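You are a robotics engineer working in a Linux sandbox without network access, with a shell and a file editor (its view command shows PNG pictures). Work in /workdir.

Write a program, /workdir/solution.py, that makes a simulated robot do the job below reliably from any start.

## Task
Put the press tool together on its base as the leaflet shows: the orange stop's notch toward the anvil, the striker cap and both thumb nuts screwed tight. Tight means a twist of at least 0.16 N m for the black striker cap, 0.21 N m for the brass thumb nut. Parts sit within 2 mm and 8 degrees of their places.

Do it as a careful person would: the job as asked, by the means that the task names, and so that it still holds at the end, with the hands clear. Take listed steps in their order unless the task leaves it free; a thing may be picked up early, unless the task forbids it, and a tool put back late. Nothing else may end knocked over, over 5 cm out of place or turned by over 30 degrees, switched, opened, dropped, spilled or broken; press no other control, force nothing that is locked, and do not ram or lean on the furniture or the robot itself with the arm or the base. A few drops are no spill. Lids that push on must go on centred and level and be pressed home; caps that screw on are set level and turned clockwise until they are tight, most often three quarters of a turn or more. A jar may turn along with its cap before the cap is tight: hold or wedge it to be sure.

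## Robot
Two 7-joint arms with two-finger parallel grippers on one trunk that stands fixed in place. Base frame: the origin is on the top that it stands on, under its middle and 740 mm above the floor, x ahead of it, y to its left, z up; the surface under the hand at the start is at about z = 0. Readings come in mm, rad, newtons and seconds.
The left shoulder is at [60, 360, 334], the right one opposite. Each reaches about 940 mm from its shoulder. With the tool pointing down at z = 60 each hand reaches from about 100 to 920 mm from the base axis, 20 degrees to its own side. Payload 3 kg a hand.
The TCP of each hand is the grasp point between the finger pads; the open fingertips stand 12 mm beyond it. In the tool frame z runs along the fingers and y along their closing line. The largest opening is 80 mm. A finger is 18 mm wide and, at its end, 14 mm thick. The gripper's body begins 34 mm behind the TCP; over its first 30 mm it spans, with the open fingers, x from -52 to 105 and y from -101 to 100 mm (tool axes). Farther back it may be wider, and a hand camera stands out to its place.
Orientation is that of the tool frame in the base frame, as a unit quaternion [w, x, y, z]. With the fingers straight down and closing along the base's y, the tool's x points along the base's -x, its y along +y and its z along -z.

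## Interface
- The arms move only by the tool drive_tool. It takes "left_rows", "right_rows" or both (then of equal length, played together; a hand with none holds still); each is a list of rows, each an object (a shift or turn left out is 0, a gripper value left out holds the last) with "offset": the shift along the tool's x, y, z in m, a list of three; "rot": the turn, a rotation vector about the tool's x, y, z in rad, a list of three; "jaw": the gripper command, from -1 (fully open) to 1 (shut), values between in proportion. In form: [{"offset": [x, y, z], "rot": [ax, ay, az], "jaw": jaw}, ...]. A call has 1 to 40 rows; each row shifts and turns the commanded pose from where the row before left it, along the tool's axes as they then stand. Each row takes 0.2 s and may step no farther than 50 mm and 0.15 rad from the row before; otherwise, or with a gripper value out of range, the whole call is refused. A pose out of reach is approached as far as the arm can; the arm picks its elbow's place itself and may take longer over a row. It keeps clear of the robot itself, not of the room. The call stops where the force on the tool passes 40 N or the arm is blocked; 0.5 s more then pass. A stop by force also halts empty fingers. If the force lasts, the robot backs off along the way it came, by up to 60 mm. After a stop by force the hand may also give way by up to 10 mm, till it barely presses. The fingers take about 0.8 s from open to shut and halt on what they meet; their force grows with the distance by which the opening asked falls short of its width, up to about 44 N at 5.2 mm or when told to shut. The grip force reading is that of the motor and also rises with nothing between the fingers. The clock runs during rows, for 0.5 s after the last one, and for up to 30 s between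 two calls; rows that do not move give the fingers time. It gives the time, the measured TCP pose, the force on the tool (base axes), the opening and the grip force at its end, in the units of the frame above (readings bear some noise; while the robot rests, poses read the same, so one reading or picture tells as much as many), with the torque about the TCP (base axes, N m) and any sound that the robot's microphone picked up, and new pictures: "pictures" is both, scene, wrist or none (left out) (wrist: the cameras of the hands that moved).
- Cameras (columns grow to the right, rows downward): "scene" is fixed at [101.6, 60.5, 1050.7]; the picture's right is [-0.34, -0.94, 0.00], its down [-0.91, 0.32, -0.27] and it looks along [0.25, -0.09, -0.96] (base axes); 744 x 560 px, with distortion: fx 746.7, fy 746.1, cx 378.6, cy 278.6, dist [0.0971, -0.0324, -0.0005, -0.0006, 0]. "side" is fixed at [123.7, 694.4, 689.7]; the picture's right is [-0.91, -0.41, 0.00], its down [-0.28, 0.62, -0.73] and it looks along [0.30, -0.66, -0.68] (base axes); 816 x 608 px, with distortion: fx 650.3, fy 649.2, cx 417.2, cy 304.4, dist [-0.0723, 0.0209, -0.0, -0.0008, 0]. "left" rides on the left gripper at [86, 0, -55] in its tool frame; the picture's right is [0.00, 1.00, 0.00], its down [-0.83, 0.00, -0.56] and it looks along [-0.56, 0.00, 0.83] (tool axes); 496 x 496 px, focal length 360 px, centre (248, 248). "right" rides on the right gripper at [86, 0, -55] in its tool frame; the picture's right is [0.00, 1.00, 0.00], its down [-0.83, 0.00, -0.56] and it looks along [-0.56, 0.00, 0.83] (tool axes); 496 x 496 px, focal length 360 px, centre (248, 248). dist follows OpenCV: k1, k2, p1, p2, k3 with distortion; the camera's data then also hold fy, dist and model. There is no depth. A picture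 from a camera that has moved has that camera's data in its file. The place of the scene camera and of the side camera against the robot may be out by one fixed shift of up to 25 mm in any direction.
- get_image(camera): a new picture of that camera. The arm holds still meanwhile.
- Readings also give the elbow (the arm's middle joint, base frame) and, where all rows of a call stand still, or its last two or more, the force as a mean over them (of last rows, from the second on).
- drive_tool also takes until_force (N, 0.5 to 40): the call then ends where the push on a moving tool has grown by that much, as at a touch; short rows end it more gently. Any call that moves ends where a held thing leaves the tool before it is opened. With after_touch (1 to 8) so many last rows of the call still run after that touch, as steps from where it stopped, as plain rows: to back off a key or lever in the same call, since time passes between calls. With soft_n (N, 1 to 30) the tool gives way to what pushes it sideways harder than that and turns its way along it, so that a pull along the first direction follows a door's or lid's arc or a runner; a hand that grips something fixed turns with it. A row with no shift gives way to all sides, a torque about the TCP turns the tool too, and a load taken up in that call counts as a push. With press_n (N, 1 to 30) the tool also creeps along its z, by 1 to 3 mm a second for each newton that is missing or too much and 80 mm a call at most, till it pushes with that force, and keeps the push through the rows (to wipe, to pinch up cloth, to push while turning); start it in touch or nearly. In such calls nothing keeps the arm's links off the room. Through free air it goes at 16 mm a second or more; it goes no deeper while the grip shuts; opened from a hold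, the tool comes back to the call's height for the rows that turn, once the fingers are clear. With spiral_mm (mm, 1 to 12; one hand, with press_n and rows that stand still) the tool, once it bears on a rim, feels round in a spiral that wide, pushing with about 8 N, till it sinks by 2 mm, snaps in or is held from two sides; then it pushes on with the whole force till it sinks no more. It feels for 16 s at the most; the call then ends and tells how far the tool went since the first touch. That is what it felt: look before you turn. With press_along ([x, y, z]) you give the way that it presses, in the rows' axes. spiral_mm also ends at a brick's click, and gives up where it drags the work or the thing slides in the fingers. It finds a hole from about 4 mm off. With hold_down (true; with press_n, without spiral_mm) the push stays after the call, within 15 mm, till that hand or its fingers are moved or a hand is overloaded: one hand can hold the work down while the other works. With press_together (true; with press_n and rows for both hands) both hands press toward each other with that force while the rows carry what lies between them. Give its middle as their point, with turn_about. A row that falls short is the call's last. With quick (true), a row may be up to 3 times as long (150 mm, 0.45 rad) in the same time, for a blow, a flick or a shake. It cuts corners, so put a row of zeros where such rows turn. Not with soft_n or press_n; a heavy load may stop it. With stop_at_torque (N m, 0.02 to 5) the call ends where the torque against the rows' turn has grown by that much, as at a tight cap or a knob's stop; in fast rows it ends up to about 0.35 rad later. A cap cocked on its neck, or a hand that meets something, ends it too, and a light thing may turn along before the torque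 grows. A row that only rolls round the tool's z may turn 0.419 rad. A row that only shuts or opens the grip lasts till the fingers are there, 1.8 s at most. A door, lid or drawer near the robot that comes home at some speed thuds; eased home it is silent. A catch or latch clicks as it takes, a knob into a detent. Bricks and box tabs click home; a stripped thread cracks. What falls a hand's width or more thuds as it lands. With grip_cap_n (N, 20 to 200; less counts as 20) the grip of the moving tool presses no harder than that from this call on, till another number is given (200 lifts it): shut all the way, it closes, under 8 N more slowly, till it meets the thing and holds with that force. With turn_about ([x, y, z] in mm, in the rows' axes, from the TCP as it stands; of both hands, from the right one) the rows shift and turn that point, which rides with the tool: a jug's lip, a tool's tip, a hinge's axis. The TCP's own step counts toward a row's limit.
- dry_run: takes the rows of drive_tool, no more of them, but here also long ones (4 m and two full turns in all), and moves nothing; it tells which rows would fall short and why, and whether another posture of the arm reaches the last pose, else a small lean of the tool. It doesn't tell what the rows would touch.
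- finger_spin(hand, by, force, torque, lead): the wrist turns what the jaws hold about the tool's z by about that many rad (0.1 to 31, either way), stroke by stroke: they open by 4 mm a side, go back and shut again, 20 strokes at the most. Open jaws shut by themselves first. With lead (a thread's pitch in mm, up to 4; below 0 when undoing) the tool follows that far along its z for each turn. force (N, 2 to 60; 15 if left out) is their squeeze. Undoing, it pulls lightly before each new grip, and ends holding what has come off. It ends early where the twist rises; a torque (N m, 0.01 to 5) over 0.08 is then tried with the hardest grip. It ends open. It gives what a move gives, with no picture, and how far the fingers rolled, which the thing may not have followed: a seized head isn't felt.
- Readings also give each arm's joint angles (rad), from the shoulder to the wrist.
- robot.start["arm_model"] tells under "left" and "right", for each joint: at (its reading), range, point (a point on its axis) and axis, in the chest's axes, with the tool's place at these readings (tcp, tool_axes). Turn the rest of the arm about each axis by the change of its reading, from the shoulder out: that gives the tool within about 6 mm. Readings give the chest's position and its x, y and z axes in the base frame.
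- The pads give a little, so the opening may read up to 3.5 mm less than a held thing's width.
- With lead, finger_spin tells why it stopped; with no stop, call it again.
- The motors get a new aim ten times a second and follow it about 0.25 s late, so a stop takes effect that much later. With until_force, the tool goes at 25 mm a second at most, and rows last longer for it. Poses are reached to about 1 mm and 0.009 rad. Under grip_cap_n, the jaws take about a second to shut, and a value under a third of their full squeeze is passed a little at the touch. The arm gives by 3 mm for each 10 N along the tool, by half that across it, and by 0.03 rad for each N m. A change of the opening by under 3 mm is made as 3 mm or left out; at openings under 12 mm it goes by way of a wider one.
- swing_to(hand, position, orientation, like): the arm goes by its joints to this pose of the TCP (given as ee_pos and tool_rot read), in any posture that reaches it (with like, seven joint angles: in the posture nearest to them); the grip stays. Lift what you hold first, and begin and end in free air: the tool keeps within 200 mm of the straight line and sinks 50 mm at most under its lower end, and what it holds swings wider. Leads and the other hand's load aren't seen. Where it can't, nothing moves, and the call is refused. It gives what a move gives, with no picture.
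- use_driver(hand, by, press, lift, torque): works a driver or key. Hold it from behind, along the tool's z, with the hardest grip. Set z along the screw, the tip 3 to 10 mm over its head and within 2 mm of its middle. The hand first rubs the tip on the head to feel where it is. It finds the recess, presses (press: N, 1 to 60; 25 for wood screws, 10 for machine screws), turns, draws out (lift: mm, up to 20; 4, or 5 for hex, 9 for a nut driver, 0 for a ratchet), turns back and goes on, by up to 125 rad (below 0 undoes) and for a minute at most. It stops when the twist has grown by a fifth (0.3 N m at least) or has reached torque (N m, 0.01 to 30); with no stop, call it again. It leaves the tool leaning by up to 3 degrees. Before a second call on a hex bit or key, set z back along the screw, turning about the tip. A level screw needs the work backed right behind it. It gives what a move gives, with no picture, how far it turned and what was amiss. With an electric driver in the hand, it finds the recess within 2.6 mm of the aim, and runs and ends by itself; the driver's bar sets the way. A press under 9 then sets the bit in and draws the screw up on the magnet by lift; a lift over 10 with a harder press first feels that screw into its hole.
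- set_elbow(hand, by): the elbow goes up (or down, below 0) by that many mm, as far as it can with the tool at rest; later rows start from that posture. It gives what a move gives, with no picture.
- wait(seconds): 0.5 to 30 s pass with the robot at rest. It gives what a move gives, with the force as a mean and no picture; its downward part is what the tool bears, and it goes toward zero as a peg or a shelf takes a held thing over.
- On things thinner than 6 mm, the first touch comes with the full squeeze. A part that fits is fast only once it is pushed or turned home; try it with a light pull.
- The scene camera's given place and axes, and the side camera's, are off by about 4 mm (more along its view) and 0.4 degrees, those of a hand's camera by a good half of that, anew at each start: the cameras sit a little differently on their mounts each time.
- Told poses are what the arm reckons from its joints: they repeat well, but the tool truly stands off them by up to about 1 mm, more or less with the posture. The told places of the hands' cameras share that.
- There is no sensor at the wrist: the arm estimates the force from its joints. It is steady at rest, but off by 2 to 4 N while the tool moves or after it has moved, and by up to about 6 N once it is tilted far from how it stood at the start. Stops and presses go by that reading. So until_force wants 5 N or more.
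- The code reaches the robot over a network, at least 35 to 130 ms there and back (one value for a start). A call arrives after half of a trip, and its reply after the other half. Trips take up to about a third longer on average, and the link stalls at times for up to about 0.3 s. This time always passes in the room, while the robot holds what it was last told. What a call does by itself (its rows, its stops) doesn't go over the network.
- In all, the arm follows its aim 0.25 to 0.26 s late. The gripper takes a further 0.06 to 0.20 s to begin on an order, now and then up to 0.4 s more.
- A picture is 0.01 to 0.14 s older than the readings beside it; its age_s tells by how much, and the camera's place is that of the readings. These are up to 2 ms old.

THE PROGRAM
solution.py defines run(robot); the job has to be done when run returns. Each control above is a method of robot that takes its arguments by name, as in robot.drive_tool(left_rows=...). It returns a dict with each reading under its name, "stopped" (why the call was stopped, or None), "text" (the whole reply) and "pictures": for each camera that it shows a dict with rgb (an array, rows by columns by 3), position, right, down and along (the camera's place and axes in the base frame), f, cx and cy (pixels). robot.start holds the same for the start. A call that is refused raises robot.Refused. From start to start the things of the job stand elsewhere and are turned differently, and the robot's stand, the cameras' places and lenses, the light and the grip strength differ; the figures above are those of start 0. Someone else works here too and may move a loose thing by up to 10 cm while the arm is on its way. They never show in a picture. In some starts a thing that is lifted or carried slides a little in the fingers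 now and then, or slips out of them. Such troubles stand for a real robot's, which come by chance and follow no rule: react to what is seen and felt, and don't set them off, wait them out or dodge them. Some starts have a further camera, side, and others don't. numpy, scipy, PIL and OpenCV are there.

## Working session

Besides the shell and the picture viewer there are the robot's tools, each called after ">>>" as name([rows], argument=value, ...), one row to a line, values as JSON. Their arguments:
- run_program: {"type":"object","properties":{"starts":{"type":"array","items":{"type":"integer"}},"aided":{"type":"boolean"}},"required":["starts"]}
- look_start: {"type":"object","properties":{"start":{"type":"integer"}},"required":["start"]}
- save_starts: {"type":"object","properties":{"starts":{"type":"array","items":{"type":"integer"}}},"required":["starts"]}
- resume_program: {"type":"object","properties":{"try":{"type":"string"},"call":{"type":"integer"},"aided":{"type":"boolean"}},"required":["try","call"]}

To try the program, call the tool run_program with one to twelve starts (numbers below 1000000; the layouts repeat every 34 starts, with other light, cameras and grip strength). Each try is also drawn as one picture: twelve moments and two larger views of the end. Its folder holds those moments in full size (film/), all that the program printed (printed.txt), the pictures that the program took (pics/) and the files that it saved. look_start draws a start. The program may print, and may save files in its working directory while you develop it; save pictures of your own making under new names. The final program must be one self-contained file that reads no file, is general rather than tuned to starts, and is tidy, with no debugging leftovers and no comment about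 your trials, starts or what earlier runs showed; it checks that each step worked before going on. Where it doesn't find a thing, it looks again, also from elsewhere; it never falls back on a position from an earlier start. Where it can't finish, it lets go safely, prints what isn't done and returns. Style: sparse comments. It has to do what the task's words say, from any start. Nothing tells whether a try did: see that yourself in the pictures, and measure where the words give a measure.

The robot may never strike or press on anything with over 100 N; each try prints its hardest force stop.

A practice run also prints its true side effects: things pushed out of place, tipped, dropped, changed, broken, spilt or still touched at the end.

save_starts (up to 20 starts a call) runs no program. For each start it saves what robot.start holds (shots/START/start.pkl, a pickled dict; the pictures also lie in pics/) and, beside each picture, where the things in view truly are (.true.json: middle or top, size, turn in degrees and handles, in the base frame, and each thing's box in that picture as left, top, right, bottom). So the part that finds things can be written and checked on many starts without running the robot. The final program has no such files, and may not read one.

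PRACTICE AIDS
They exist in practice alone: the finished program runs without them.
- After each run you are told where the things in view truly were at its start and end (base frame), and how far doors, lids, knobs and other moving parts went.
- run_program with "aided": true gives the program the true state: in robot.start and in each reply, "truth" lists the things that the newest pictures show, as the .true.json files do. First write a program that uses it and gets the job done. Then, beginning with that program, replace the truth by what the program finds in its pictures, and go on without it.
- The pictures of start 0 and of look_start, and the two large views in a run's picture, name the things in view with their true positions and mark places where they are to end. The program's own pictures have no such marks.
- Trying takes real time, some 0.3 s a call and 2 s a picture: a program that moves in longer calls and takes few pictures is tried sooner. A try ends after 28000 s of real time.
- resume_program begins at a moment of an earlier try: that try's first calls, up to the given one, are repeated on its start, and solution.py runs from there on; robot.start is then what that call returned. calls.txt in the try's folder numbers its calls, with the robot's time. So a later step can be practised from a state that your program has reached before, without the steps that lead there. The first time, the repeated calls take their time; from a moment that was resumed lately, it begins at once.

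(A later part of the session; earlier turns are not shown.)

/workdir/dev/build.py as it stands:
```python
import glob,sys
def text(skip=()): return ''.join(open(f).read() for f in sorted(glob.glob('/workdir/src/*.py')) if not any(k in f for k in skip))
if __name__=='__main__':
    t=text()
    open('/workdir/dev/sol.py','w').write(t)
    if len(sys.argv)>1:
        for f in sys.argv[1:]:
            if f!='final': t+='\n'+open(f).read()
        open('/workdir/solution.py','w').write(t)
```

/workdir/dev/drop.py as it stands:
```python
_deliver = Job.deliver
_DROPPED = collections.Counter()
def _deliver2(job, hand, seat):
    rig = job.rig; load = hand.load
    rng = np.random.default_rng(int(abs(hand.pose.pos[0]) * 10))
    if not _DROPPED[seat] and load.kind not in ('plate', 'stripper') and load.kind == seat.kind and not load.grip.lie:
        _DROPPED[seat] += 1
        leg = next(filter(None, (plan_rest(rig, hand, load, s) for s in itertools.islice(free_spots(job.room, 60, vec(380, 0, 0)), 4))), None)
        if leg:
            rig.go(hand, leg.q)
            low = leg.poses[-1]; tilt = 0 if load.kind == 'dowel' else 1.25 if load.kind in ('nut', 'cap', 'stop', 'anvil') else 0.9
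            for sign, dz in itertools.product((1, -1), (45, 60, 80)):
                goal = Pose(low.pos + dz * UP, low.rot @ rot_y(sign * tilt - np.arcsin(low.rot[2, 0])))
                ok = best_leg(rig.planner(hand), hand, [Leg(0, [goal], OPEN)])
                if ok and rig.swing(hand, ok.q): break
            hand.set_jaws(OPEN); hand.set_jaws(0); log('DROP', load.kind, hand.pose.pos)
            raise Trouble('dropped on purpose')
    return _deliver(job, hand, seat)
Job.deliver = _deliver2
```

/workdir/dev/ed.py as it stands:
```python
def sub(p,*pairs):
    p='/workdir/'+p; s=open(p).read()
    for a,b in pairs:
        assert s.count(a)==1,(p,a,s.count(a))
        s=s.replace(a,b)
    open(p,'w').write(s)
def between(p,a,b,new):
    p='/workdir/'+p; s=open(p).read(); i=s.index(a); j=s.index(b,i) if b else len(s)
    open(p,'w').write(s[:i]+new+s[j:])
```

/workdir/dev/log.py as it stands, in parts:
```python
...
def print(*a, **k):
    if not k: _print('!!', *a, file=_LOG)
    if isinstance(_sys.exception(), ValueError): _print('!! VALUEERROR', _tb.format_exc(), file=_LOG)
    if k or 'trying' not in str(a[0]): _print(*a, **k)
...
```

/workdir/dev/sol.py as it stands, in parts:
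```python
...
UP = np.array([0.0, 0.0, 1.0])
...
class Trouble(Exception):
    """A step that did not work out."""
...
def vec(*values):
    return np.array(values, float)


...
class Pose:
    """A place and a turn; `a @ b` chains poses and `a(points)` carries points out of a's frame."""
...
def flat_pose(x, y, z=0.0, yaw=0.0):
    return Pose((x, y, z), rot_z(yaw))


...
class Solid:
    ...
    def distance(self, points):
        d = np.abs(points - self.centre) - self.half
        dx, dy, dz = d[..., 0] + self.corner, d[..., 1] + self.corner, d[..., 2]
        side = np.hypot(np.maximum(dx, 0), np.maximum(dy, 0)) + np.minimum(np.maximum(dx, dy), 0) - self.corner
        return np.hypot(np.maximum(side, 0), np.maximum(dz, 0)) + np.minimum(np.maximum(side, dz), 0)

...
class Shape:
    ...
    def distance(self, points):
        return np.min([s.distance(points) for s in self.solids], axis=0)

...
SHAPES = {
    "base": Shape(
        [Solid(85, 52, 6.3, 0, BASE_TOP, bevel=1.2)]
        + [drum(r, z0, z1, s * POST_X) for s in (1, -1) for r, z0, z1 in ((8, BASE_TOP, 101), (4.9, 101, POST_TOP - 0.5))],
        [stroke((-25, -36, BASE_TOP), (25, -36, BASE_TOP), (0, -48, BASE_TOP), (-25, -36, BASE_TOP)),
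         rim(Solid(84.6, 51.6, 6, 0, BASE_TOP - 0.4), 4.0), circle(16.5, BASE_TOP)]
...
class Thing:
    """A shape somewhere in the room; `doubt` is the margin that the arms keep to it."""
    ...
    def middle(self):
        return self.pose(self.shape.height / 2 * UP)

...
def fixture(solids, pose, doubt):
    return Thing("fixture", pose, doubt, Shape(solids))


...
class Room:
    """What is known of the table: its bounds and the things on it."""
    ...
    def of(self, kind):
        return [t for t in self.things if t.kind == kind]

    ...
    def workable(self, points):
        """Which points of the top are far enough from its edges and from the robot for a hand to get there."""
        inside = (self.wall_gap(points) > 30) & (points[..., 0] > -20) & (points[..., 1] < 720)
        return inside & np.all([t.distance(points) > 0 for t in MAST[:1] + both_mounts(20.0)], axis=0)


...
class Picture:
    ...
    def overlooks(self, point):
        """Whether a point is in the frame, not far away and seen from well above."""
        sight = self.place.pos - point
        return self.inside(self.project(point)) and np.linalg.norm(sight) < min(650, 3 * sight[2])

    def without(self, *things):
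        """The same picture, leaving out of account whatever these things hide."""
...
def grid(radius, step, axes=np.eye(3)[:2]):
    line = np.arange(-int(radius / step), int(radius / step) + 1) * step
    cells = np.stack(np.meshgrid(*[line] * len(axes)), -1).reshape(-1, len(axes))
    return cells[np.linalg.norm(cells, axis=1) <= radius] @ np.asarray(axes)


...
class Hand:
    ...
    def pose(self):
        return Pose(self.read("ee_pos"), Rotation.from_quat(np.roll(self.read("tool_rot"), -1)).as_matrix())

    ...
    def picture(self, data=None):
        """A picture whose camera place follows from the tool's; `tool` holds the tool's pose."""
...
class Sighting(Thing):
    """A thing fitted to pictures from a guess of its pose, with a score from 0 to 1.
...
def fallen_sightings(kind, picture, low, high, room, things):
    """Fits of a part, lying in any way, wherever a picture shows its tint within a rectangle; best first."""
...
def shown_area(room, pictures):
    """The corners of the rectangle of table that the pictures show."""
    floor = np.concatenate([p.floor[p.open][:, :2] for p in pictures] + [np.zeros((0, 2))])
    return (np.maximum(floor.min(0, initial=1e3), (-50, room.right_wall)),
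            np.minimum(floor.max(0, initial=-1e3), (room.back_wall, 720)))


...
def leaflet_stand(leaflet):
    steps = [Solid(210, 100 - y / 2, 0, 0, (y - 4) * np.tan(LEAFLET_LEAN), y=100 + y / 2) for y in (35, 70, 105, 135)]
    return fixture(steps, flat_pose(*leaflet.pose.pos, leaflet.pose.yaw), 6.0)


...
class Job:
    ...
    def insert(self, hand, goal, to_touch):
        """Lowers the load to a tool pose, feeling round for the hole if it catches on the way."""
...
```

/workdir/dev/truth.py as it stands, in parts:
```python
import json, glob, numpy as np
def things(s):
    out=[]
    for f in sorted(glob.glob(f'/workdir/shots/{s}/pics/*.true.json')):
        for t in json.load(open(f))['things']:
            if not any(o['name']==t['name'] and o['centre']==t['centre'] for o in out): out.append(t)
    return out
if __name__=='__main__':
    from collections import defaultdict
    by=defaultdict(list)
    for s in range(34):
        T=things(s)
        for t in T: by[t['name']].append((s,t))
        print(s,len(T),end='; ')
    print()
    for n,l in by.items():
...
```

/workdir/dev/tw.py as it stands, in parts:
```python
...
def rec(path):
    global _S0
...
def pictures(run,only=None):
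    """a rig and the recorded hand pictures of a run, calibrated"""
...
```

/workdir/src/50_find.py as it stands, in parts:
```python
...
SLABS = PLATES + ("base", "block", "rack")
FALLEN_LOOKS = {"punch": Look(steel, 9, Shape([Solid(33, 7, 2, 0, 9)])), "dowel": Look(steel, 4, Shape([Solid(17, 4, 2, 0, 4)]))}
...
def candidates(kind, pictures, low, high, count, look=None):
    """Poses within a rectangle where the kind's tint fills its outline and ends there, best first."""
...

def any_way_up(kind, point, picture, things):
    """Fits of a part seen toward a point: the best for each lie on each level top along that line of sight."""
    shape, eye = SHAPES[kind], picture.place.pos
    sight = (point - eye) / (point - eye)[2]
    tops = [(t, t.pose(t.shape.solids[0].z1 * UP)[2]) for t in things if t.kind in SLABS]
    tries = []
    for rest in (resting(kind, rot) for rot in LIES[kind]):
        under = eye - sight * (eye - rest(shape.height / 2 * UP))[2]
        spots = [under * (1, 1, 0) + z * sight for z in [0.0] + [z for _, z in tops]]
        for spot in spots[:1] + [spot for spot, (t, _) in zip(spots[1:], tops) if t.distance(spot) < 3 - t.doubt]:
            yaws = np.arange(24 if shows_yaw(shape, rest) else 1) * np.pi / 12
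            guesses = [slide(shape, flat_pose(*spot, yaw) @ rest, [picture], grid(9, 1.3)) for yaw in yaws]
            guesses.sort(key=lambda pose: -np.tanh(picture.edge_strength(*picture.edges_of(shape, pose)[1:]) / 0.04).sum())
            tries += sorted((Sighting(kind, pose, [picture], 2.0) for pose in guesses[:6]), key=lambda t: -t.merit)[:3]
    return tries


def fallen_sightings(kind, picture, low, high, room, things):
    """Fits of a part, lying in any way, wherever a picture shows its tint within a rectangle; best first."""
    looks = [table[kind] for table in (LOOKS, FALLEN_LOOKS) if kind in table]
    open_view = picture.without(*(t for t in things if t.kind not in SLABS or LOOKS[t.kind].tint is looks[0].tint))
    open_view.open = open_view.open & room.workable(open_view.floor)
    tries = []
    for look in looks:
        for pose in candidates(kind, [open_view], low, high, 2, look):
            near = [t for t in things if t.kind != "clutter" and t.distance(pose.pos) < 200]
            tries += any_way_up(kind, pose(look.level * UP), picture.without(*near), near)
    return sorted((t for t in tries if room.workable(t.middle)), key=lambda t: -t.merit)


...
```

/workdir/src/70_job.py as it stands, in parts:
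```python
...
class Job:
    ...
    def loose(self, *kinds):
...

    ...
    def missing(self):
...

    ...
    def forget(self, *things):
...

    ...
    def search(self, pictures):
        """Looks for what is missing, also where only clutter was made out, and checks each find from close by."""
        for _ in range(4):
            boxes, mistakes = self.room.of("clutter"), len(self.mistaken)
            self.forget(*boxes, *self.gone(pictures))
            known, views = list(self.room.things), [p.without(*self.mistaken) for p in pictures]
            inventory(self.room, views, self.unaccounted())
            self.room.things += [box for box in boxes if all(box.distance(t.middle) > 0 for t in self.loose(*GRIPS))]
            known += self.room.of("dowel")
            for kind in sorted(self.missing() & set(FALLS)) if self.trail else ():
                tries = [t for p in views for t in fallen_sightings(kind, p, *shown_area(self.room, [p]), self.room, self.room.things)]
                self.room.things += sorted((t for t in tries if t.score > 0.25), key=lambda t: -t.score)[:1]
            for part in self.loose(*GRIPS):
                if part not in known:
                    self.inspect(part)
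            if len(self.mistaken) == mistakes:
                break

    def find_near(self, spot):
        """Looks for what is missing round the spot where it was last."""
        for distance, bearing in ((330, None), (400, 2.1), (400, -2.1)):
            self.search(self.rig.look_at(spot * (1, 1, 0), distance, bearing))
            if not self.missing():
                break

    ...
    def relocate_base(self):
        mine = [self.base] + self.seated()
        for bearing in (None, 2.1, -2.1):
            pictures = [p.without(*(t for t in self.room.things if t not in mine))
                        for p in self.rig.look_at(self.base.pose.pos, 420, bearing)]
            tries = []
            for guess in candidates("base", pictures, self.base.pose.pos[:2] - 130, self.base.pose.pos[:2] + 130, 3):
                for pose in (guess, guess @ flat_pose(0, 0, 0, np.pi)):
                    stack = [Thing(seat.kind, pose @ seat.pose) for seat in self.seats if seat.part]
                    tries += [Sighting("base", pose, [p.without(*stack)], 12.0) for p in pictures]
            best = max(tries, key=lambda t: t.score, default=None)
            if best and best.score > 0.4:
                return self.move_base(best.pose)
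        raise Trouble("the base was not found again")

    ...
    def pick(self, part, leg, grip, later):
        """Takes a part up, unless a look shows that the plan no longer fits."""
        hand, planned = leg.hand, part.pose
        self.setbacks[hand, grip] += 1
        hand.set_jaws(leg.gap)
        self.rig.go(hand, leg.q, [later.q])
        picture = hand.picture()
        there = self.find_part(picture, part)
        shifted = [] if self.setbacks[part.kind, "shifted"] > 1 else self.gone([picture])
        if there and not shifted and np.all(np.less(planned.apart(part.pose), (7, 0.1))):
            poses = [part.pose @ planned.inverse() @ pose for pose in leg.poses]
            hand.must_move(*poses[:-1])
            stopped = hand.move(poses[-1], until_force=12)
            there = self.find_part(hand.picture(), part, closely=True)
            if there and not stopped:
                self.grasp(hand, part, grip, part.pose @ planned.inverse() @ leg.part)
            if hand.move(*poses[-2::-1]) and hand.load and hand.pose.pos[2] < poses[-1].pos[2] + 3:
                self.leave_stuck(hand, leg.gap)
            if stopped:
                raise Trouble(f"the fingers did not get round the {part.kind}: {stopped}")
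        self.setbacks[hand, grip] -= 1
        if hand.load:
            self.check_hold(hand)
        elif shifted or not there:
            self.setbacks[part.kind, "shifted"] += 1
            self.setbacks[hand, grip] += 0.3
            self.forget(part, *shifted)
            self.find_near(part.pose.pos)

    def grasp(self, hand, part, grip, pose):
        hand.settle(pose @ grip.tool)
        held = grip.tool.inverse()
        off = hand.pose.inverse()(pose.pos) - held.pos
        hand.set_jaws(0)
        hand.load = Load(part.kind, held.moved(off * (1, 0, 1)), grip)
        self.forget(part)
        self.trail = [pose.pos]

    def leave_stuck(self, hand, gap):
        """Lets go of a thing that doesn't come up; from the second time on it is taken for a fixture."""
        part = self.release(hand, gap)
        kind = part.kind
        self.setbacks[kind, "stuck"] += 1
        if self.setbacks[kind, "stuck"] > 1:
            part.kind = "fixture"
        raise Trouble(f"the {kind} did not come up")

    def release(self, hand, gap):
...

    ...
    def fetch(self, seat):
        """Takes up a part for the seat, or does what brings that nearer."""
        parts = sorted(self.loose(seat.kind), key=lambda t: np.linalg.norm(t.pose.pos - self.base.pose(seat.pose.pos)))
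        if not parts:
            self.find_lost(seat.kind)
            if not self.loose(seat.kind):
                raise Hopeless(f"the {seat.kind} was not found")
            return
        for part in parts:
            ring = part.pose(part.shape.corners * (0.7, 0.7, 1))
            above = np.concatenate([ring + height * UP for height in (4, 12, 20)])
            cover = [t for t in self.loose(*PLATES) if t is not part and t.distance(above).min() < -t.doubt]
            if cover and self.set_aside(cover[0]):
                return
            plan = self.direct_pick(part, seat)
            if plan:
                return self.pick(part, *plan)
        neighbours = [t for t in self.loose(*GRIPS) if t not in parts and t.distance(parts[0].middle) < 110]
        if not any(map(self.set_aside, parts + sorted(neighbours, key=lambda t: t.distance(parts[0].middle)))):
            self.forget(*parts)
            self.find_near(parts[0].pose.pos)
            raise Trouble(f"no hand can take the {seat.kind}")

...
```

View /workdir/view/a.png

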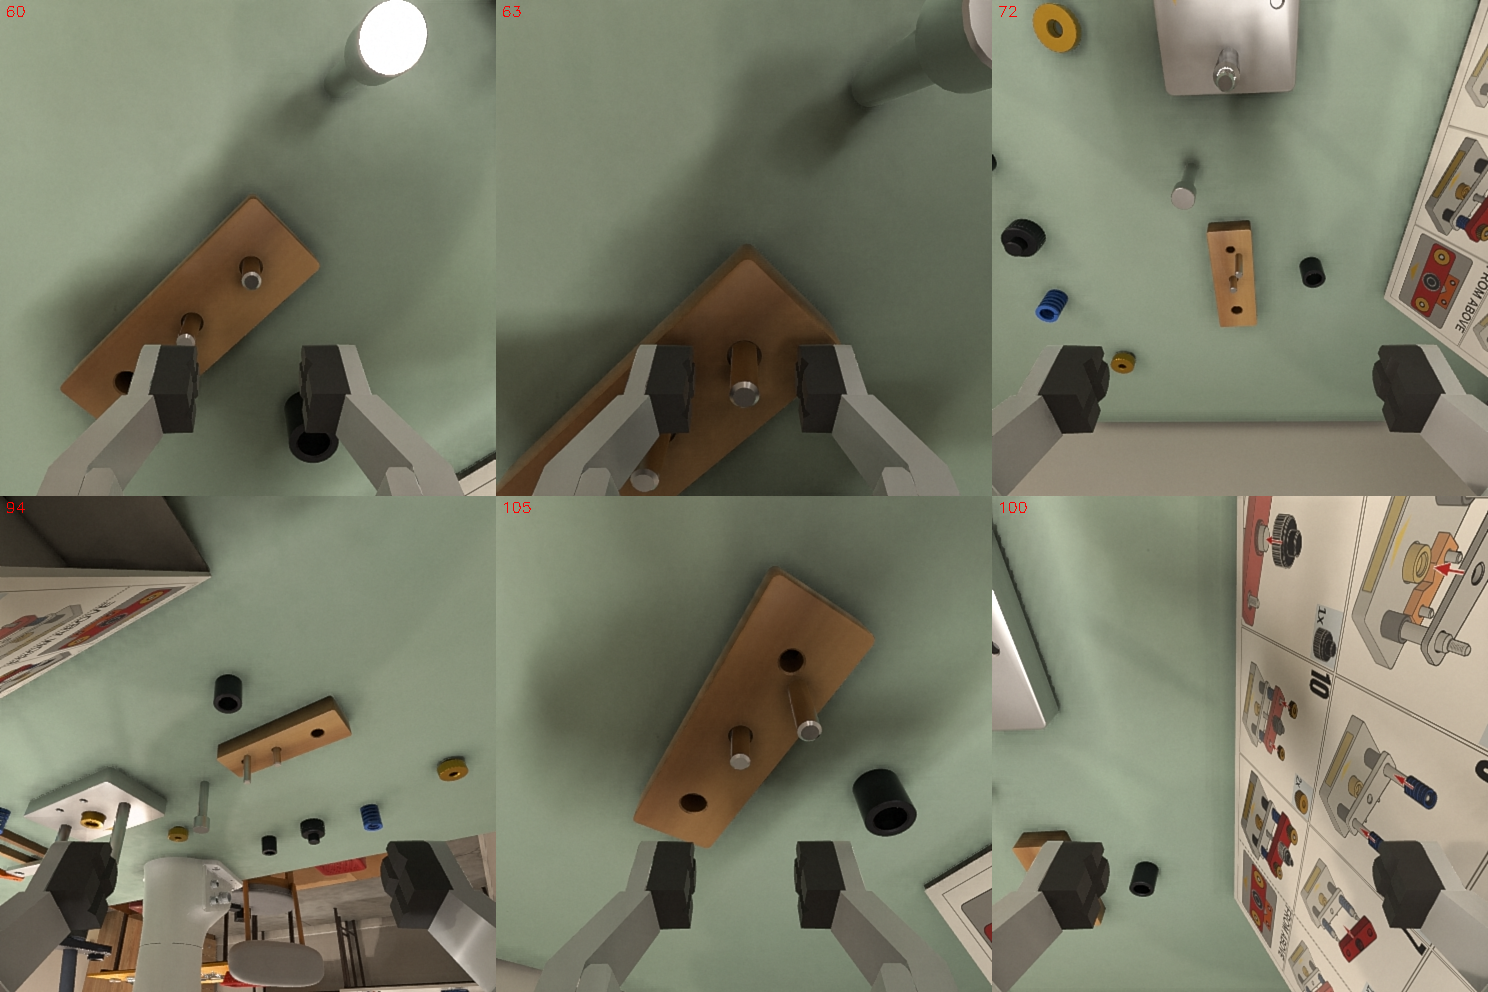

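```bash
cd /workdir; cat dev/tfall.py | head -60; cat > /tmp/t79.py <<'E'
import sys; sys.path.insert(0,'/workdir/dev')
from tw import *
import time
rig,pics=pictures('027_start79',{72,94,105})
def room_of(run,n):
    f=glob.glob(f'/workdir/runs/{run}/rec/{n:04d}_*')[0]
    st=rec(f)[2]['state']; r=Room(); r.right_wall=-1039; r.back_wall=740
    for k,p,R in st['things']:
        if k in SHAPES: r.things.append(Thing(k,Pose(p,R),12 if k=='leaflet' else 2))
    r.things+=[leaflet_stand(l) for l in r.of('leaflet')]
    return r
room=room_of('027_start79',72)
print([(t.kind,t.pose.pos.round()) for t in room.things])
for p in pics:
    v=p.without(*[t for t in room.things if t.kind not in('block',)])
    s=Sighting('dowel',flat_pose(348,-684,20),[v],2.0)
    print(p.name,s.middle,s.score,s.fit.share,s.fit.count,s.tinted,s.crowded,s.merit)
    t=time.time()
    for s in fallen_sightings('dowel',p,*shown_area(room,[p]),room,room.things)[:4]: print('   ',s.middle,s.lie,s.score,s.merit)
    print('  near',time.time()-t)
    for s in fallen_sightings('dowel',p,vec(348,-684)-70,vec(348,-684)+70,room,room.things)[:4]: print('   ',s.middle,s.lie,s.score,s.merit)
E
python3 dev/build.py; python3 /tmp/t79.py
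```

```text
import sys,time,ast; sys.path.insert(0,'/workdir/dev')
from tw import *
import sol
cv2.setNumThreads(1); ROOM=Room(); ROOM.right_wall=-640; ROOM.back_wall=745
s=int(sys.argv[1]); run=f'023_start{s}'; part=int(sys.argv[2]); nparts=int(sys.argv[3])
drops=[l for l in open(f'/workdir/runs/{run}/log.txt') if l.startswith('DROP') and 'calls' in l]
have=sorted(int(os.path.basename(f)[:4]) for f in glob.glob(f'/workdir/runs/{run}/rec/*'))
def show(x,t): return f"[L{x.lie} e{np.linalg.norm(x.middle-t['centre']):.0f} y{np.degrees(np.arctan2(x.pose.rot[1,2],x.pose.rot[0,2]) if x.lie and x.shape.round else x.pose.yaw):.0f} s{x.score:.2f} m{x.merit:.1f} t{x.tinted:.2f}]"
for l in drops[part::nparts]:
    t=ast.literal_eval(l[l.index('{'):l.rindex('}')+1]); a,b=map(int,l.split('calls')[1].split()); kind=KIND[t['name']]
    if kind in('plate','stripper'): continue
    ns=[n for n in have if a<=n<=b]; rig,pics=pictures(run,ns); c=np.array(t['centre'])
    st=pickle.load(open(glob.glob(f'/workdir/runs/{run}/rec/{ns[0]:04d}_*')[0],'rb'))[2]['state']['things']
    things=[Thing(k,Pose(p,r),3.) for k,p,r in st if k in SHAPES and k!='leaflet']
    things=[x for x in things if x.kind not in GRIPS or x.pose.tilt>.02 or any(KIND.get(o['name'])==x.kind and np.linalg.norm(x.middle-o['centre'])<12 for p in pics for o in p.raw) or not any(p.inside(p.project(x.middle)) for p in pics)]
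    t0=time.time(); far=fallen_sightings(kind,pics[0],c[:2]-130,c[:2]+130,ROOM,things); t1=time.time()
    out=f"{s} #{ns[0]} {kind} tilt {t['tilt']} yaw {t['yaw']} far {' '.join(show(x,t) for x in far[:1])} {t1-t0:.1f}s"
    near=pics[1:3]; tries=[x for p in near for x in fallen_sightings(kind,p,c[:2]-35,c[:2]+35,ROOM,things)[:8]]
    views=[p.without(*things) for p in near]
    joint=sorted((Sighting(kind,x.pose,views,3.0) for x in tries),key=lambda x:-x.merit)
    alt=[x for x in joint if x.lie!=joint[0].lie or x.pose.rot[:,2]@joint[0].pose.rot[:,2]<.8]
    print(out,'| joint',*[show(x,t) for x in joint[:1]+alt[:1]],'%.1fs'%(time.time()-t1),flush=True)
[('leaflet', array([499., 372.,   0.])), ('leaflet', array([ 531., -548.,    0.])), ('base', array([ 338., -436.,    0.])), ('plate', array([ 413., -176.,   13.])), ('stripper', array([ 241., -188.,   14.])), ('block', array([ 342., -721.,    0.])), ('rack', array([ 296., -194.,    0.])), ('stop', array([234., -49.,   0.])), ('nut', array([ 188., -874.,    0.])), ('nut', array([ 211., -476.,    0.])), ('cap', array([ 120., -668.,    0.])), ('collar', array([ 105., -584.,    0.])), ('collar', array([ 430., -712.,    0.])), ('spring', array([ 127., -759.,    0.])), ('spring', array([ 390., -290.,    0.])), ('punch', array([ 303., -592.,    0.])), ('dowel', array([ 342., -715.,    6.])), ('anvil', array([ 338., -436.,   14.])), ('fixture', array([499., 372.,   0.])), ('fixture', array([ 531., -548.,    0.]))]
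27_start79/0072_right [ 347.98 -681.49   37.  ] 0.9444444444444444 0.9444444444444444 72 0.7917253144762733 0.4000000059604645 7.78808840394447
    [ 288.59 -504.31    3.9 ] 1 0.5740740740740741 2.8766782541288443
    [ 288.59 -504.31    3.9 ] 1 0.5740740740740741 2.8766782541288443
    [ 288.59 -504.3     3.9 ] 1 0.5740740740740741 2.8766782541288443
    [ 287.63 -478.04    3.9 ] 1 0.4964539007092199 2.3642884056321876
  near 2.907045841217041
27_start79/0094_right [ 349.88 -684.85   37.  ] 0.7174804624071067 0.7510233750668163 84 0.5602319850163027 0.11794779356569052 5.698708592115024
    [ 533.16 -544.05    3.9 ] 1 0.6428571428571429 3.0063453302802663
    [ 533.18 -542.92    3.9 ] 1 0.5377012036902707 2.3962738244921264
    [ 533.23 -540.1     3.9 ] 1 0.5134278676678067 2.2358573258500494
    [ 533.25 -537.89    3.9 ] 1 0.4824561403508772 2.036627895712805
  near 4.988539218902588
    [ 322.53 -669.04   17.  ] 0 0.7481360996462978 4.593949163223065
    [ 296.85 -654.36    3.9 ] 1 0.2960022133057683 1.0317704783163986
    [ 283.26 -637.55    3.9 ] 1 0.06052488247070733 0.2243773598572849
    [ 283.3  -637.53    3.9 ] 1 0.0582473756494663 0.21449403573761544
27_start79/0105_right [ 348.01 -683.18   37.  ] 0.48209668446297643 0.48209668446297643 68 0.6451237052679062 0.1853522453820542 2.7602961101918657
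    [ 357.98 -691.45   17.  ] 0 0.7352941176470589 4.027371746361516
    [ 346.55 -683.21   37.  ] 0 0.6520323202139224 3.940013399773613
    [ 368.34 -712.76    3.9 ] 1 0.49118177630921384 2.37501192146516
    [ 368.37 -712.78    3.9 ] 1 0.4813959230043705 2.3088252601900225
  near 1.4981968402862549
    [ 358.42 -692.4    17.  ] 0 0.563448415031213 3.0332313374445086
    [ 348.27 -683.47   37.  ] 0 0.42126205823768864 2.323671080862088
    [ 361.41 -697.99    3.9 ] 1 0.3548740933591439 1.3550429405610642
    [ 362.1  -697.93    3.9 ] 1 0.20918131780817956 0.6185170875581651
```

```bash
cd /workdir; cat > /tmp/e1.py <<'E'
import sys; sys.path.insert(0,'/workdir/dev')
from ed import *
sub('src/50_find.py',
('''def any_way_up(kind, point, picture, things):''','''def any_way_up(kind, point, spread, picture, things):'''),
('''if t.distance(spot) < 3 - t.doubt]:''','''if t.distance(spot) < spread - 8]:'''),
('''[picture], grid(9, 1.3)) for yaw in yaws]''','''[picture], grid(spread, 1.3)) for yaw in yaws]'''),
('''def fallen_sightings(kind, picture, low, high, room, things):
    """Fits of a part, lying in any way, wherever a picture shows its tint within a rectangle; best first."""
''','''def could_lie(part, things):
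    """Whether a part is clear of other things and borne by the table or by one of them."""
    foot = np.r_[part.middle[:2], part.pose(part.shape.corners)[:, 2].min()]
    borne = foot[2] < 1 or any(t.distance(foot) < 2 for t in things if t.kind in SLABS)
    return borne and all(t.distance(part.middle) > -2 for t in things if t.kind != "clutter")


def fallen_sightings(kind, picture, low, high, room, things):
    """Fits of a part, lying in any way, wherever a picture shows its tint within a rectangle; best first.

    Polished pins mirror what is round them, so a small rectangle is also searched for their outlines.
    """
'''),
('''    tries = []
    for look in looks:
        for pose in candidates(kind, [open_view], low, high, 2, look):
            near = [t for t in things if t.kind != "clutter" and t.distance(pose.pos) < 200]
            tries += any_way_up(kind, pose(look.level * UP), picture.without(*near), near)
    return sorted((t for t in tries if room.workable(t.middle)), key=lambda t: -t.merit)
''','''    aims = [(pose(look.level * UP), 9.0) for look in looks for pose in candidates(kind, [open_view], low, high, 2, look)]
    if kind in FALLEN_LOOKS and max(high - low) < 100:
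        aims.append((np.r_[(low + high) / 2, 20], 40.0))
    tries = []
    for point, spread in aims:
        near = [t for t in things if t.kind != "clutter" and t.distance(point) < 200]
        tries += any_way_up(kind, point, spread, picture.without(*near), near)
    return sorted((t for t in tries if room.workable(t.middle) and could_lie(t, things)), key=lambda t: -t.merit)
'''))
sub('src/70_job.py',
('''                tries = [t for p in views for t in fallen_sightings(kind, p, *shown_area(self.room, [p]), self.room, self.room.things)]
                self.room.things += sorted((t for t in tries if t.score > 0.25), key=lambda t: -t.score)[:1]
''','''                self.room.things += self.fallen(kind, views)[:1]
'''),
('''    def find_near(self, spot):''','''    def fallen(self, kind, pictures):
        """Sightings of a dropped part in the pictures, the best first."""
        spot = self.trail[0]
        areas = [(p, *shown_area(self.room, [p])) for p in pictures]
        areas += [(p, spot[:2] - 45, spot[:2] + 45) for p in pictures if p.overlooks(spot * (1, 1, 0))]
        tries = [t for area in areas for t in fallen_sightings(kind, *area, self.room, self.room.things)]
        return sorted((t for t in tries if t.score > 0.25), key=lambda t: -t.merit)

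    def find_near(self, spot):'''),
('''        self.trail = [pose.pos]
''','''        self.trail = self.trail[:bool(self.missing())] + [pose.pos]
'''),
('''    def leave_stuck(self, hand, gap):
        """Lets go of a thing that doesn't come up; from the second time on it is taken for a fixture."""
        part = self.release(hand, gap)
        kind = part.kind
        self.setbacks[kind, "stuck"] += 1
        if self.setbacks[kind, "stuck"] > 1:
            part.kind = "fixture"
        raise Trouble(f"the {kind} did not come up")
''','''    def write_off(self, part):
        """Notes that a find can't be taken up; from the second time on it counts as a fixture."""
        self.setbacks[part.kind, "stuck"] += 1
        if self.setbacks[part.kind, "stuck"] > 1:
            part.kind = "fixture"
'''),
('''                self.leave_stuck(hand, leg.gap)
''','''                self.write_off(self.release(hand, leg.gap))
                raise Trouble(f"the {part.kind} did not come up")
'''),
('''            self.forget(*parts)
            self.find_near(parts[0].pose.pos)
            raise''','''            if parts[0].lie:
                self.write_off(parts[0])
            self.forget(*self.loose(seat.kind))
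            self.find_near(parts[0].pose.pos)
            raise'''))
E
python3 /tmp/e1.py; python3 dev/build.py; sed -i 's/-70,vec(348,-684)+70/-45,vec(348,-684)+45/' /tmp/t79.py; python3 /tmp/t79.py | tail -n +2
```

```text
27_start79/0072_right [ 347.98 -681.49   37.  ] 0.9444444444444444 0.9444444444444444 72 0.7917253144762733 0.4000000059604645 7.78808840394447
    [ 288.59 -504.31    3.9 ] 1 0.5740740740740741 2.8766782541288443
    [ 288.59 -504.31    3.9 ] 1 0.5740740740740741 2.8766782541288443
    [ 288.59 -504.3     3.9 ] 1 0.5740740740740741 2.8766782541288443
    [ 287.63 -478.04    3.9 ] 1 0.4964539007092199 2.3642884056321876
  near 4.559628248214722
    [ 348.03 -681.26   37.  ] 0 0.967741935483871 7.49609679911113
27_start79/0094_right [ 349.88 -684.85   37.  ] 0.7174804624071067 0.7510233750668163 84 0.5602319850163027 0.11794779356569052 5.698708592115024
    [ 270.17 -632.45    3.9 ] 1 0.10741991659179927 0.541639787907816
    [ 270.16 -632.43    3.9 ] 1 0.10728846355307725 0.5401106759801382
    [ 278.86 -640.63    3.9 ] 1 0.11028461285655163 0.4102671935060643
    [ 283.24 -637.54    3.9 ] 1 0.06053809294118613 0.22445296334339618
  near 7.639501094818115
    [ 350.13 -685.02   37.  ] 0 0.7362911031082112 5.434882872358518
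    [ 278.96 -640.72    3.9 ] 1 0.11132274109853808 0.414229980642357
    [ 283.2 -637.5    3.9] 1 0.059703826938628225 0.22139184793043895
    [ 291.26 -637.17    3.9 ] 1 0.04359847131957342 0.14942267215209218
27_start79/0105_right [ 348.01 -683.18   37.  ] 0.48209668446297643 0.48209668446297643 68 0.6451237052679062 0.1853522453820542 2.7602961101918657
    [ 346.55 -683.21   37.  ] 0 0.6520323202139224 3.940013399773613
    [ 368.34 -712.76    3.9 ] 1 0.49118177630921384 2.37501192146516
    [ 368.37 -712.78    3.9 ] 1 0.4813959230043705 2.3088252601900225
    [ 374.17 -690.87    3.9 ] 1 0.07033565847498038 0.224581422480326
  near 2.461559295654297
    [ 348.02 -683.2    37.  ] 0 0.5419165436591942 3.0381737763496557
    [ 348.04 -683.24   37.  ] 0 0.5333432958872125 2.9912280718436666
    [ 368.29 -712.73    3.9 ] 1 0.4861949941117462 2.3305469593407624
    [ 365.98 -711.29    3.9 ] 1 0.32105010750648444 1.2879060421283777
```

```bash
cd /workdir; ls -d runs/023_*; for d in runs/023_start*; do s=${d#*start}; echo $s; done | xargs -P 2 -I{} sh -c 'OMP_NUM_THREADS=1 python3 dev/tfall.py {} 0 1 2>&1 | cut -c1-200' | head -70
```

```text
runs/023_start75
runs/023_start83
75 #95 stop tilt 0 yaw 179.0 far [L0 e3 y179 s0.83 m8.9 t0.86] 4.7s | joint [L0 e1 y179 s0.45 m4.9 t0.87] [L2 e7 y-165 s0.33 m2.8 t0.75] 11.4s
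75 #123 nut tilt 0 yaw 113.0 far [L0 e1 y0 s0.70 m5.1 t0.94] 1.3s | joint [L0 e1 y0 s0.69 m7.0 t0.95] [L2 e1 y0 s0.34 m2.6 t0.89] 3.2s
75 #157 nut tilt 0 yaw 19.0 far [L0 e2 y0 s0.78 m6.0 t0.95] 1.0s | joint [L0 e0 y0 s0.82 m9.1 t0.97] [L2 e0 y0 s0.39 m3.2 t0.90] 3.6s
75 #185 cap tilt 0 yaw 116.0 far [L0 e2 y0 s0.78 m7.2 t0.85] 1.2s | joint [L0 e1 y0 s0.71 m8.7 t0.90] [L1 e4 y-26 s0.38 m3.5 t0.81] 4.6s
75 #211 collar tilt 0 yaw 37.0 far [L0 e1 y0 s0.94 m8.1 t0.86] 1.4s | joint [L0 e1 y0 s0.65 m6.7 t0.94] [L1 e2 y-127 s0.45 m3.8 t0.86] 3.2s
75 #252 spring tilt 90 yaw -146.0 far [L1 e2 y-58 s0.66 m4.7 t0.99] 0.8s | joint [L1 e1 y-56 s0.64 m6.5 t0.96] [L1 e1 y124 s0.64 m6.5 t0.96] 3.2s
75 #296 dowel tilt 90 yaw -42.0 far [L1 e2 y-133 s0.70 m4.8 t0.72] 2.2s | joint [L1 e1 y-133 s0.53 m4.5 t0.72] [L1 e1 y49 s0.49 m4.0 t0.68] 8.5s
75 #325 dowel tilt 90 yaw -3.0 far [L1 e4 y87 s0.50 m2.9 t0.64] 2.4s | joint [L1 e1 y-95 s0.52 m4.4 t0.72] [L1 e5 y87 s0.41 m3.8 t0.38] 12.3s
75 #351 punch tilt 0 yaw -178.0 far [L1 e148 y80 s0.43 m3.2 t0.90] 3.9s | joint [L0 e1 y0 s0.66 m8.5 t0.99] [L1 e43 y83 s0.36 m3.4 t0.97] 15.4s
75 #394 nut tilt 0 yaw 0.0 far [L0 e1 y0 s0.72 m5.2 t0.91] 1.0s | joint [L0 e0 y0 s0.74 m7.8 t0.95] [L2 e1 y0 s0.37 m2.9 t0.88] 3.1s
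75 #421 anvil tilt 90 yaw -28.0 far [L1 e4 y153 s0.69 m5.0 t0.93] 0.9s | joint [L1 e1 y64 s0.65 m6.1 t0.88] [L1 e1 y-116 s0.62 m5.6 t0.88] 3.1s
75 #445 nut tilt 0 yaw 15.0 far [L0 e3 y0 s0.91 m7.4 t0.91] 1.0s | joint [L0 e1 y0 s0.77 m7.6 t0.97] [L1 e8 y-163 s0.41 m2.9 t0.90] 3.3s
75 #473 cap tilt 180 yaw 137.0 far [L3 e2 y0 s0.66 m5.3 t0.92] 3.3s | joint [L3 e1 y0 s0.68 m7.7 t0.91] [L1 e3 y63 s0.39 m3.4 t0.93] 6.9s
75 #498 collar tilt 0 yaw 165.0 far [L0 e0 y0 s0.81 m6.7 t0.82] 1.2s | joint [L0 e1 y0 s0.84 m9.9 t0.93] [L1 e2 y-113 s0.48 m4.1 t0.83] 2.9s
75 #529 punch tilt 86 yaw -137.0 far [L1 e134 y-38 s0.18 m1.1 t0.53] 2.0s | joint [L1 e2 y135 s0.48 m5.4 t0.48] [L1 e2 y-46 s0.28 m2.5 t0.49] 8.8s
75 #557 nut tilt 0 yaw 15.0 far [L0 e3 y0 s0.76 m6.0 t0.91] 0.9s | joint [L0 e1 y0 s0.78 m8.4 t0.95] [L1 e8 y143 s0.34 m2.5 t0.84] 2.9s
75 #594 collar tilt 90 yaw 10.0 far [L1 e1 y-80 s0.78 m5.9 t0.90] 0.4s | joint [L1 e1 y-81 s0.75 m8.3 t0.89] [L1 e1 y99 s0.75 m8.3 t0.89] 2.1s
83 #108 stop tilt 0 yaw 120.0 far [L0 e1 y120 s0.86 m9.5 t0.94] 3.3s | joint [L0 e1 y120 s0.64 m8.5 t0.90] [L2 e8 y-60 s0.43 m4.6 t0.90] 7.2s
83 #139 nut tilt 0 yaw 38.0 far [L0 e1 y0 s0.86 m6.9 t0.98] 0.9s | joint [L0 e0 y0 s0.73 m7.6 t0.97] [L2 e3 y0 s0.42 m3.5 t0.89] 2.3s
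83 #182 nut tilt 0 yaw 113.0 far [L0 e1 y0 s1.00 m8.6 t0.96] 2.0s | joint [L0 e1 y0 s0.86 m9.7 t0.99] [L1 e8 y-138 s0.40 m3.1 t0.94] 2.7s
83 #211 collar tilt 0 yaw 7.0 far [L0 e1 y0 s0.95 m8.4 t0.87] 1.3s | joint [L0 e0 y0 s0.71 m7.7 t0.93] [L1 e1 y-125 s0.50 m4.5 t0.85] 4.3s
83 #241 collar tilt 0 yaw 168.0 far [L0 e0 y0 s1.00 m8.9 t0.88] 0.9s | joint [L0 e1 y0 s0.92 m11.3 t0.96] [L1 e0 y25 s0.57 m5.4 t0.90] 4.1s
83 #372 punch tilt 0 yaw 138.0 far [L1 e131 y-83 s0.48 m3.5 t0.75] 3.5s | joint [L0 e1 y0 s0.78 m11.3 t0.99] [L1 e45 y-174 s0.10 m0.7 t0.25] 10.4s
83 #402 dowel tilt 90 yaw -72.0 far [L1 e2 y12 s0.62 m4.1 t0.58] 2.3s | joint [L1 e2 y16 s0.59 m5.4 t0.48] [L1 e3 y-150 s0.52 m4.6 t0.48] 8.8s
83 #430 dowel tilt 90 yaw 84.0 far [L1 e149 y-89 s0.45 m2.5 t0.83] 3.0s | joint [L1 e1 y-4 s0.74 m7.5 t0.67] [L1 e1 y175 s0.69 m6.6 t0.68] 10.4s
83 #493 stop tilt 0 yaw -60.0 far [L0 e1 y-61 s0.89 m9.9 t0.88] 3.7s | joint [L0 e1 y-61 s0.72 m10.1 t0.90] [L2 e13 y-61 s0.35 m3.1 t0.80] 10.1s
83 #516 nut tilt 0 yaw 113.0 far [L1 e162 y-179 s0.51 m3.3 t0.91] 1.8s | joint 0.2s
83 #551 collar tilt 0 yaw -78.0 far [L1 e167 y-1 s0.45 m2.9 t0.73] 1.3s | joint [L0 e1 y0 s0.78 m8.0 t0.95] [L1 e1 y-66 s0.62 m5.2 t0.93] 2.6s
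83 #574 collar tilt 90 yaw -120.0 far [L1 e1 y151 s0.89 m7.2 t0.95] 1.6s | joint [L1 e2 y150 s0.79 m8.2 t0.94] [L1 e2 y-30 s0.79 m8.2 t0.94] 2.8s
83 #599 punch tilt 86 yaw 95.0 far [L1 e2 y-168 s0.67 m6.4 t0.49] 2.8s | joint [L1 e1 y-171 s0.64 m8.3 t0.63] [L1 e2 y15 s0.36 m3.5 t0.55] 12.2s
83 #668 cap tilt 0 yaw 166.0 far [L0 e1 y0 s0.91 m9.0 t0.87] 2.9s | joint [L0 e1 y0 s0.77 m9.8 t0.93] [L2 e7 y-157 s0.36 m3.3 t0.82] 4.7s
83 #732 stop tilt 0 yaw -120.0 far [L0 e2 y-120 s0.87 m9.6 t0.87] 3.4s | joint [L0 e1 y-120 s0.89 m13.9 t0.95] [L1 e6 y60 s0.48 m5.5 t0.92] 9.5s
83 #758 nut tilt 0 yaw 154.0 far [L0 e2 y0 s0.97 m8.3 t0.98] 0.9s | joint [L0 e1 y0 s0.80 m8.7 t0.98] [L2 e1 y0 s0.38 m3.0 t0.92] 2.3s
83 #787 collar tilt 0 yaw -21.0 far [L0 e1 y0 s0.96 m8.6 t0.89] 1.4s | joint [L0 e1 y0 s0.76 m8.5 t0.94] [L1 e1 y175 s0.46 m3.9 t0.86] 4.4s
```

```bash
cd /workdir; python3 dev/build.py dev/log.py dev/drop.py; cat dev/build.py; ls -la solution.py dev/sol.py
```

```text
import glob,sys
def text(skip=()): return ''.join(open(f).read() for f in sorted(glob.glob('/workdir/src/*.py')) if not any(k in f for k in skip))
if __name__=='__main__':
    t=text()
    open('/workdir/dev/sol.py','w').write(t)
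    if len(sys.argv)>1:
        for f in sys.argv[1:]:
            if f!='final': t+='\n'+open(f).read()
        open('/workdir/solution.py','w').write(t)
-rw-r--r-- 1 agent agent 109587 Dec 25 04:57 dev/sol.py
-rw-r--r-- 1 agent agent 117847 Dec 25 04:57 solution.py
```

>>> run_program(starts=[61,62,63,64], aided=true)

```text
start 61: the program ran to its end; ended at 251 s after 103 calls; force stops 3, the hardest at 50 N; side effects: none; picture: runs/028_start61/film.png
truly, at the start (base frame, mm): press tool base middle [366.0, 98.0, 61.0], turned 97.0 degrees; brass anvil middle [188.0, -161.0, 11.0], turned -36.0 degrees; steel dowel middle [335.0, -260.0, 23.0], turned -88.0 degrees; steel dowel middle [336.0, -300.0, 23.0], turned -88.0 degrees; orange back stop middle [196.0, 114.0, 6.0], turned -42.0 degrees; black stop collar middle [131.0, -162.0, 13.0], turned 175.0 degrees; blue die spring middle [491.0, -318.0, 16.0], turned -38.0 degrees; black stop collar middle [172.0, -31.0, 13.0], turned -154.0 degrees; blue die spring middle [270.0, 67.0, 16.0], turned 127.0 degrees; silver stripper plate middle [230.0, 257.0, 18.0], turned -76.0 degrees; red top plate middle [100.0, 160.0, 10.0], turned 74.0 degrees; steel punch middle [139.0, -259.0, 34.0], turned -129.0 degrees; black striker cap middle [7.0, -177.0, 16.0], turned -47.0 degrees; brass thumb nut middle [204.0, -315.0, 8.0], turned -163.0 degrees; brass thumb nut middle [298.0, -168.0, 8.0], turned -161.0 degrees; press tool leaflet middle [556.0, -61.0, 133.0], turned -87.0 degrees
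truly, at the end (base frame, mm): press tool base middle [366.0, 97.0, 61.0], turned 96.0 degrees; brass anvil middle [263.0, 315.0, 15.0], turned 103.0 degrees; steel dowel middle [335.0, -260.0, 23.0], turned -88.0 degrees; steel dowel middle [336.0, -300.0, 23.0], turned -88.0 degrees; orange back stop middle [196.0, 114.0, 6.0], turned -42.0 degrees; black stop collar middle [131.0, -162.0, 13.0], turned 175.0 degrees; blue die spring middle [491.0, -318.0, 16.0], turned -38.0 degrees; black stop collar middle [172.0, -31.0, 13.0], turned -154.0 degrees; blue die spring middle [270.0, 67.0, 16.0], turned 127.0 degrees; silver stripper plate middle [230.0, 257.0, 18.0], turned -77.0 degrees; red top plate middle [100.0, 160.0, 10.0], turned 74.0 degrees; steel punch middle [139.0, -259.0, 34.0], turned -129.0 degrees; black striker cap middle [7.0, -177.0, 16.0], turned -47.0 degrees; brass thumb nut middle [204.0, -315.0, 8.0], turned -163.0 degrees; brass thumb nut middle [298.0, -168.0, 8.0], turned -161.0 degrees
Giving up: the right arm was stopped on its way: stopped (right hand): the arm was blocked; the commanded pose is now the measured one
Not done: anvil, dowel, dowel, stop, collar, collar, stripper, spring, spring, plate, punch, cap, nut, nut

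start 62: the program ran to its end; ended at 602 s after 292 calls; force stops 0; side effects: none; picture: runs/028_start62/film.png
truly, at the start (base frame, mm): press tool base middle [340.0, 107.0, 61.0], turned 148.0 degrees; brass anvil middle [199.0, 55.0, 11.0], turned 78.0 degrees; steel dowel middle [345.0, -195.0, 23.0], turned -92.0 degrees; steel dowel middle [344.0, -235.0, 23.0], turned -92.0 degrees; orange back stop middle [145.0, 216.0, 6.0], turned 106.0 degrees; black stop collar middle [275.0, -93.0, 13.0], turned -110.0 degrees; blue die spring middle [123.0, -147.0, 16.0], turned 108.0 degrees; black stop collar middle [219.0, -208.0, 13.0], turned 166.0 degrees; blue die spring middle [114.0, 41.0, 16.0], turned -58.0 degrees; silver stripper plate middle [248.0, 366.0, 18.0], turned -107.0 degrees; red top plate middle [433.0, 330.0, 21.0], turned 172.0 degrees; steel punch middle [406.0, -193.0, 34.0], turned 175.0 degrees; black striker cap middle [287.0, -376.0, 16.0], turned -74.0 degrees; brass thumb nut middle [128.0, 101.0, 8.0], turned -109.0 degrees; brass thumb nut middle [398.0, -70.0, 8.0], turned 176.0 degrees; press tool leaflet middle [567.0, 64.0, 133.0], turned -93.0 degrees
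truly, at the end (base frame, mm): press tool base middle [340.0, 107.0, 61.0], turned 148.0 degrees; brass anvil middle [340.0, 106.0, 25.0], turned 62.0 degrees; steel dowel middle [341.0, 63.0, 31.0], turned -168.0 degrees; steel dowel middle [300.0, 89.0, 31.0], turned 67.0 degrees; orange back stop middle [487.0, -493.0, 11.0], turned -100.0 degrees; black stop collar middle [275.0, -93.0, 13.0], turned -110.0 degrees; blue die spring middle [123.0, -147.0, 16.0], turned 108.0 degrees; black stop collar middle [219.0, -208.0, 13.0], turned 166.0 degrees; blue die spring middle [114.0, 41.0, 16.0], turned -58.0 degrees; silver stripper plate middle [248.0, 366.0, 18.0], turned -107.0 degrees; red top plate middle [433.0, 330.0, 21.0], turned 172.0 degrees; steel punch middle [406.0, -193.0, 34.0], turned 175.0 degrees; black striker cap middle [287.0, -376.0, 16.0], turned -74.0 degrees; brass thumb nut middle [128.0, 101.0, 8.0], turned -109.0 degrees; brass thumb nut middle [398.0, -70.0, 8.0], turned 176.0 degrees
Giving up: the stop was not found
Not done: stop, collar, collar, stripper, spring, spring, plate, punch, cap, nut, nut

start 63: the program ran to its end; ended at 1716 s after 918 calls; force stops 0; side effects: none; picture: runs/028_start63/film.png
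truly, at the start (base frame, mm): press tool base middle [341.0, -65.0, 61.0], turned -125.0 degrees; brass anvil middle [320.0, -199.0, 11.0], turned -178.0 degrees; steel dowel middle [352.0, -381.0, 23.0], turned -76.0 degrees; steel dowel middle [361.0, -420.0, 23.0], turned -76.0 degrees; orange back stop middle [201.0, -17.0, 6.0], turned 65.0 degrees; black stop collar middle [141.0, -253.0, 13.0], turned -87.0 degrees; blue die spring middle [124.0, -198.0, 16.0], turned 146.0 degrees; black stop collar middle [264.0, -343.0, 13.0], turned 119.0 degrees; blue die spring middle [502.0, -484.0, 16.0], turned -107.0 degrees; silver stripper plate middle [167.0, 165.0, 18.0], turned -104.0 degrees; red top plate middle [292.0, 213.0, 19.0], turned -125.0 degrees; steel punch middle [400.0, -571.0, 34.0], turned 180.0 degrees; black striker cap middle [416.0, -225.0, 16.0], turned 4.0 degrees; brass thumb nut middle [517.0, -428.0, 8.0], turned -103.0 degrees; brass thumb nut middle [200.0, -417.0, 8.0], turned 74.0 degrees; press tool leaflet middle [577.0, -84.0, 133.0], turned -91.0 degrees
truly, at the end (base frame, mm): press tool base middle [341.0, -65.0, 61.0], turned -125.0 degrees; brass anvil middle [341.0, -66.0, 25.0], turned 56.0 degrees; steel dowel middle [385.0, -67.0, 31.0], turned 57.0 degrees; steel dowel middle [357.0, -105.0, 31.0], turned -136.0 degrees; orange back stop middle [369.0, -85.0, 30.0], turned -125.0 degrees; black stop collar middle [376.0, -16.0, 37.0], turned -177.0 degrees; blue die spring middle [376.0, -16.0, 74.0], turned 136.0 degrees; black stop collar middle [307.0, -115.0, 37.0], turned -68.0 degrees; blue die spring middle [307.0, -114.0, 74.0], turned 45.0 degrees; silver stripper plate middle [342.0, -65.0, 54.0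], turned -125.0 degrees; red top plate middle [341.0, -65.0, 100.0], turned -125.0 degrees; steel punch middle [341.0, -65.0, 86.0], turned 162.0 degrees; black striker cap middle [245.0, 82.0, 16.0], turned 79.0 degrees; brass thumb nut middle [517.0, -428.0, 8.0], turned -103.0 degrees; brass thumb nut middle [200.0, -417.0, 8.0], turned 74.0 degrees
Giving up: the cap was not found
Not done: cap, nut, nut

start 64: the program ran to its end; ended at 1402 s after 698 calls; force stops 0; side effects: none; picture: runs/028_start64/film.png
truly, at the start (base frame, mm): press tool base middle [310.0, -248.0, 61.0], turned -73.0 degrees; brass anvil middle [361.0, -439.0, 11.0], turned 90.0 degrees; steel dowel middle [313.0, -550.0, 23.0], turned -53.0 degrees; steel dowel middle [337.0, -582.0, 23.0], turned -53.0 degrees; orange back stop middle [199.0, -63.0, 6.0], turned 84.0 degrees; black stop collar middle [203.0, -305.0, 13.0], turned -23.0 degrees; blue die spring middle [210.0, -628.0, 16.0], turned -69.0 degrees; black stop collar middle [397.0, -387.0, 13.0], turned 36.0 degrees; blue die spring middle [201.0, -428.0, 16.0], turned -47.0 degrees; silver stripper plate middle [270.0, 61.0, 18.0], turned -81.0 degrees; red top plate middle [364.0, -5.0, 19.0], turned -73.0 degrees; steel punch middle [433.0, -644.0, 34.0], turned 178.0 degrees; black striker cap middle [446.0, -508.0, 16.0], turned 107.0 degrees; brass thumb nut middle [115.0, -574.0, 8.0], turned -58.0 degrees; brass thumb nut middle [511.0, -431.0, 8.0], turned -168.0 degrees; press tool leaflet middle [575.0, -152.0, 133.0], turned -89.0 degrees
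truly, at the end (base frame, mm): press tool base middle [310.0, -248.0, 61.0], turned -73.0 degrees; brass anvil middle [309.0, -248.0, 25.0], turned -148.0 degrees; steel dowel middle [337.0, -214.0, 31.0], turned 49.0 degrees; steel dowel middle [352.0, -260.0, 31.0], turned -38.0 degrees; orange back stop middle [343.0, -238.0, 30.0], turned -73.0 degrees; black stop collar middle [292.0, -190.0, 37.0], turned -6.0 degrees; black stop collar middle [327.0, -306.0, 37.0], turned 84.0 degrees; blue die spring middle [292.0, -190.0, 74.0], turned -21.0 degrees; silver stripper plate middle [310.0, -248.0, 54.0], turned -73.0 degrees; red top plate middle [310.0, -247.0, 100.0], turned -73.0 degrees; steel punch middle [310.0, -247.0, 86.0], turned 76.0 degrees; black striker cap middle [350.0, -2.0, 16.0], turned -99.0 degrees; brass thumb nut middle [115.0, -574.0, 8.0], turned -58.0 degrees; brass thumb nut middle [511.0, -431.0, 8.0], turned -168.0 degrees
Giving up: the cap was not found
Not done: cap, nut, nut
```

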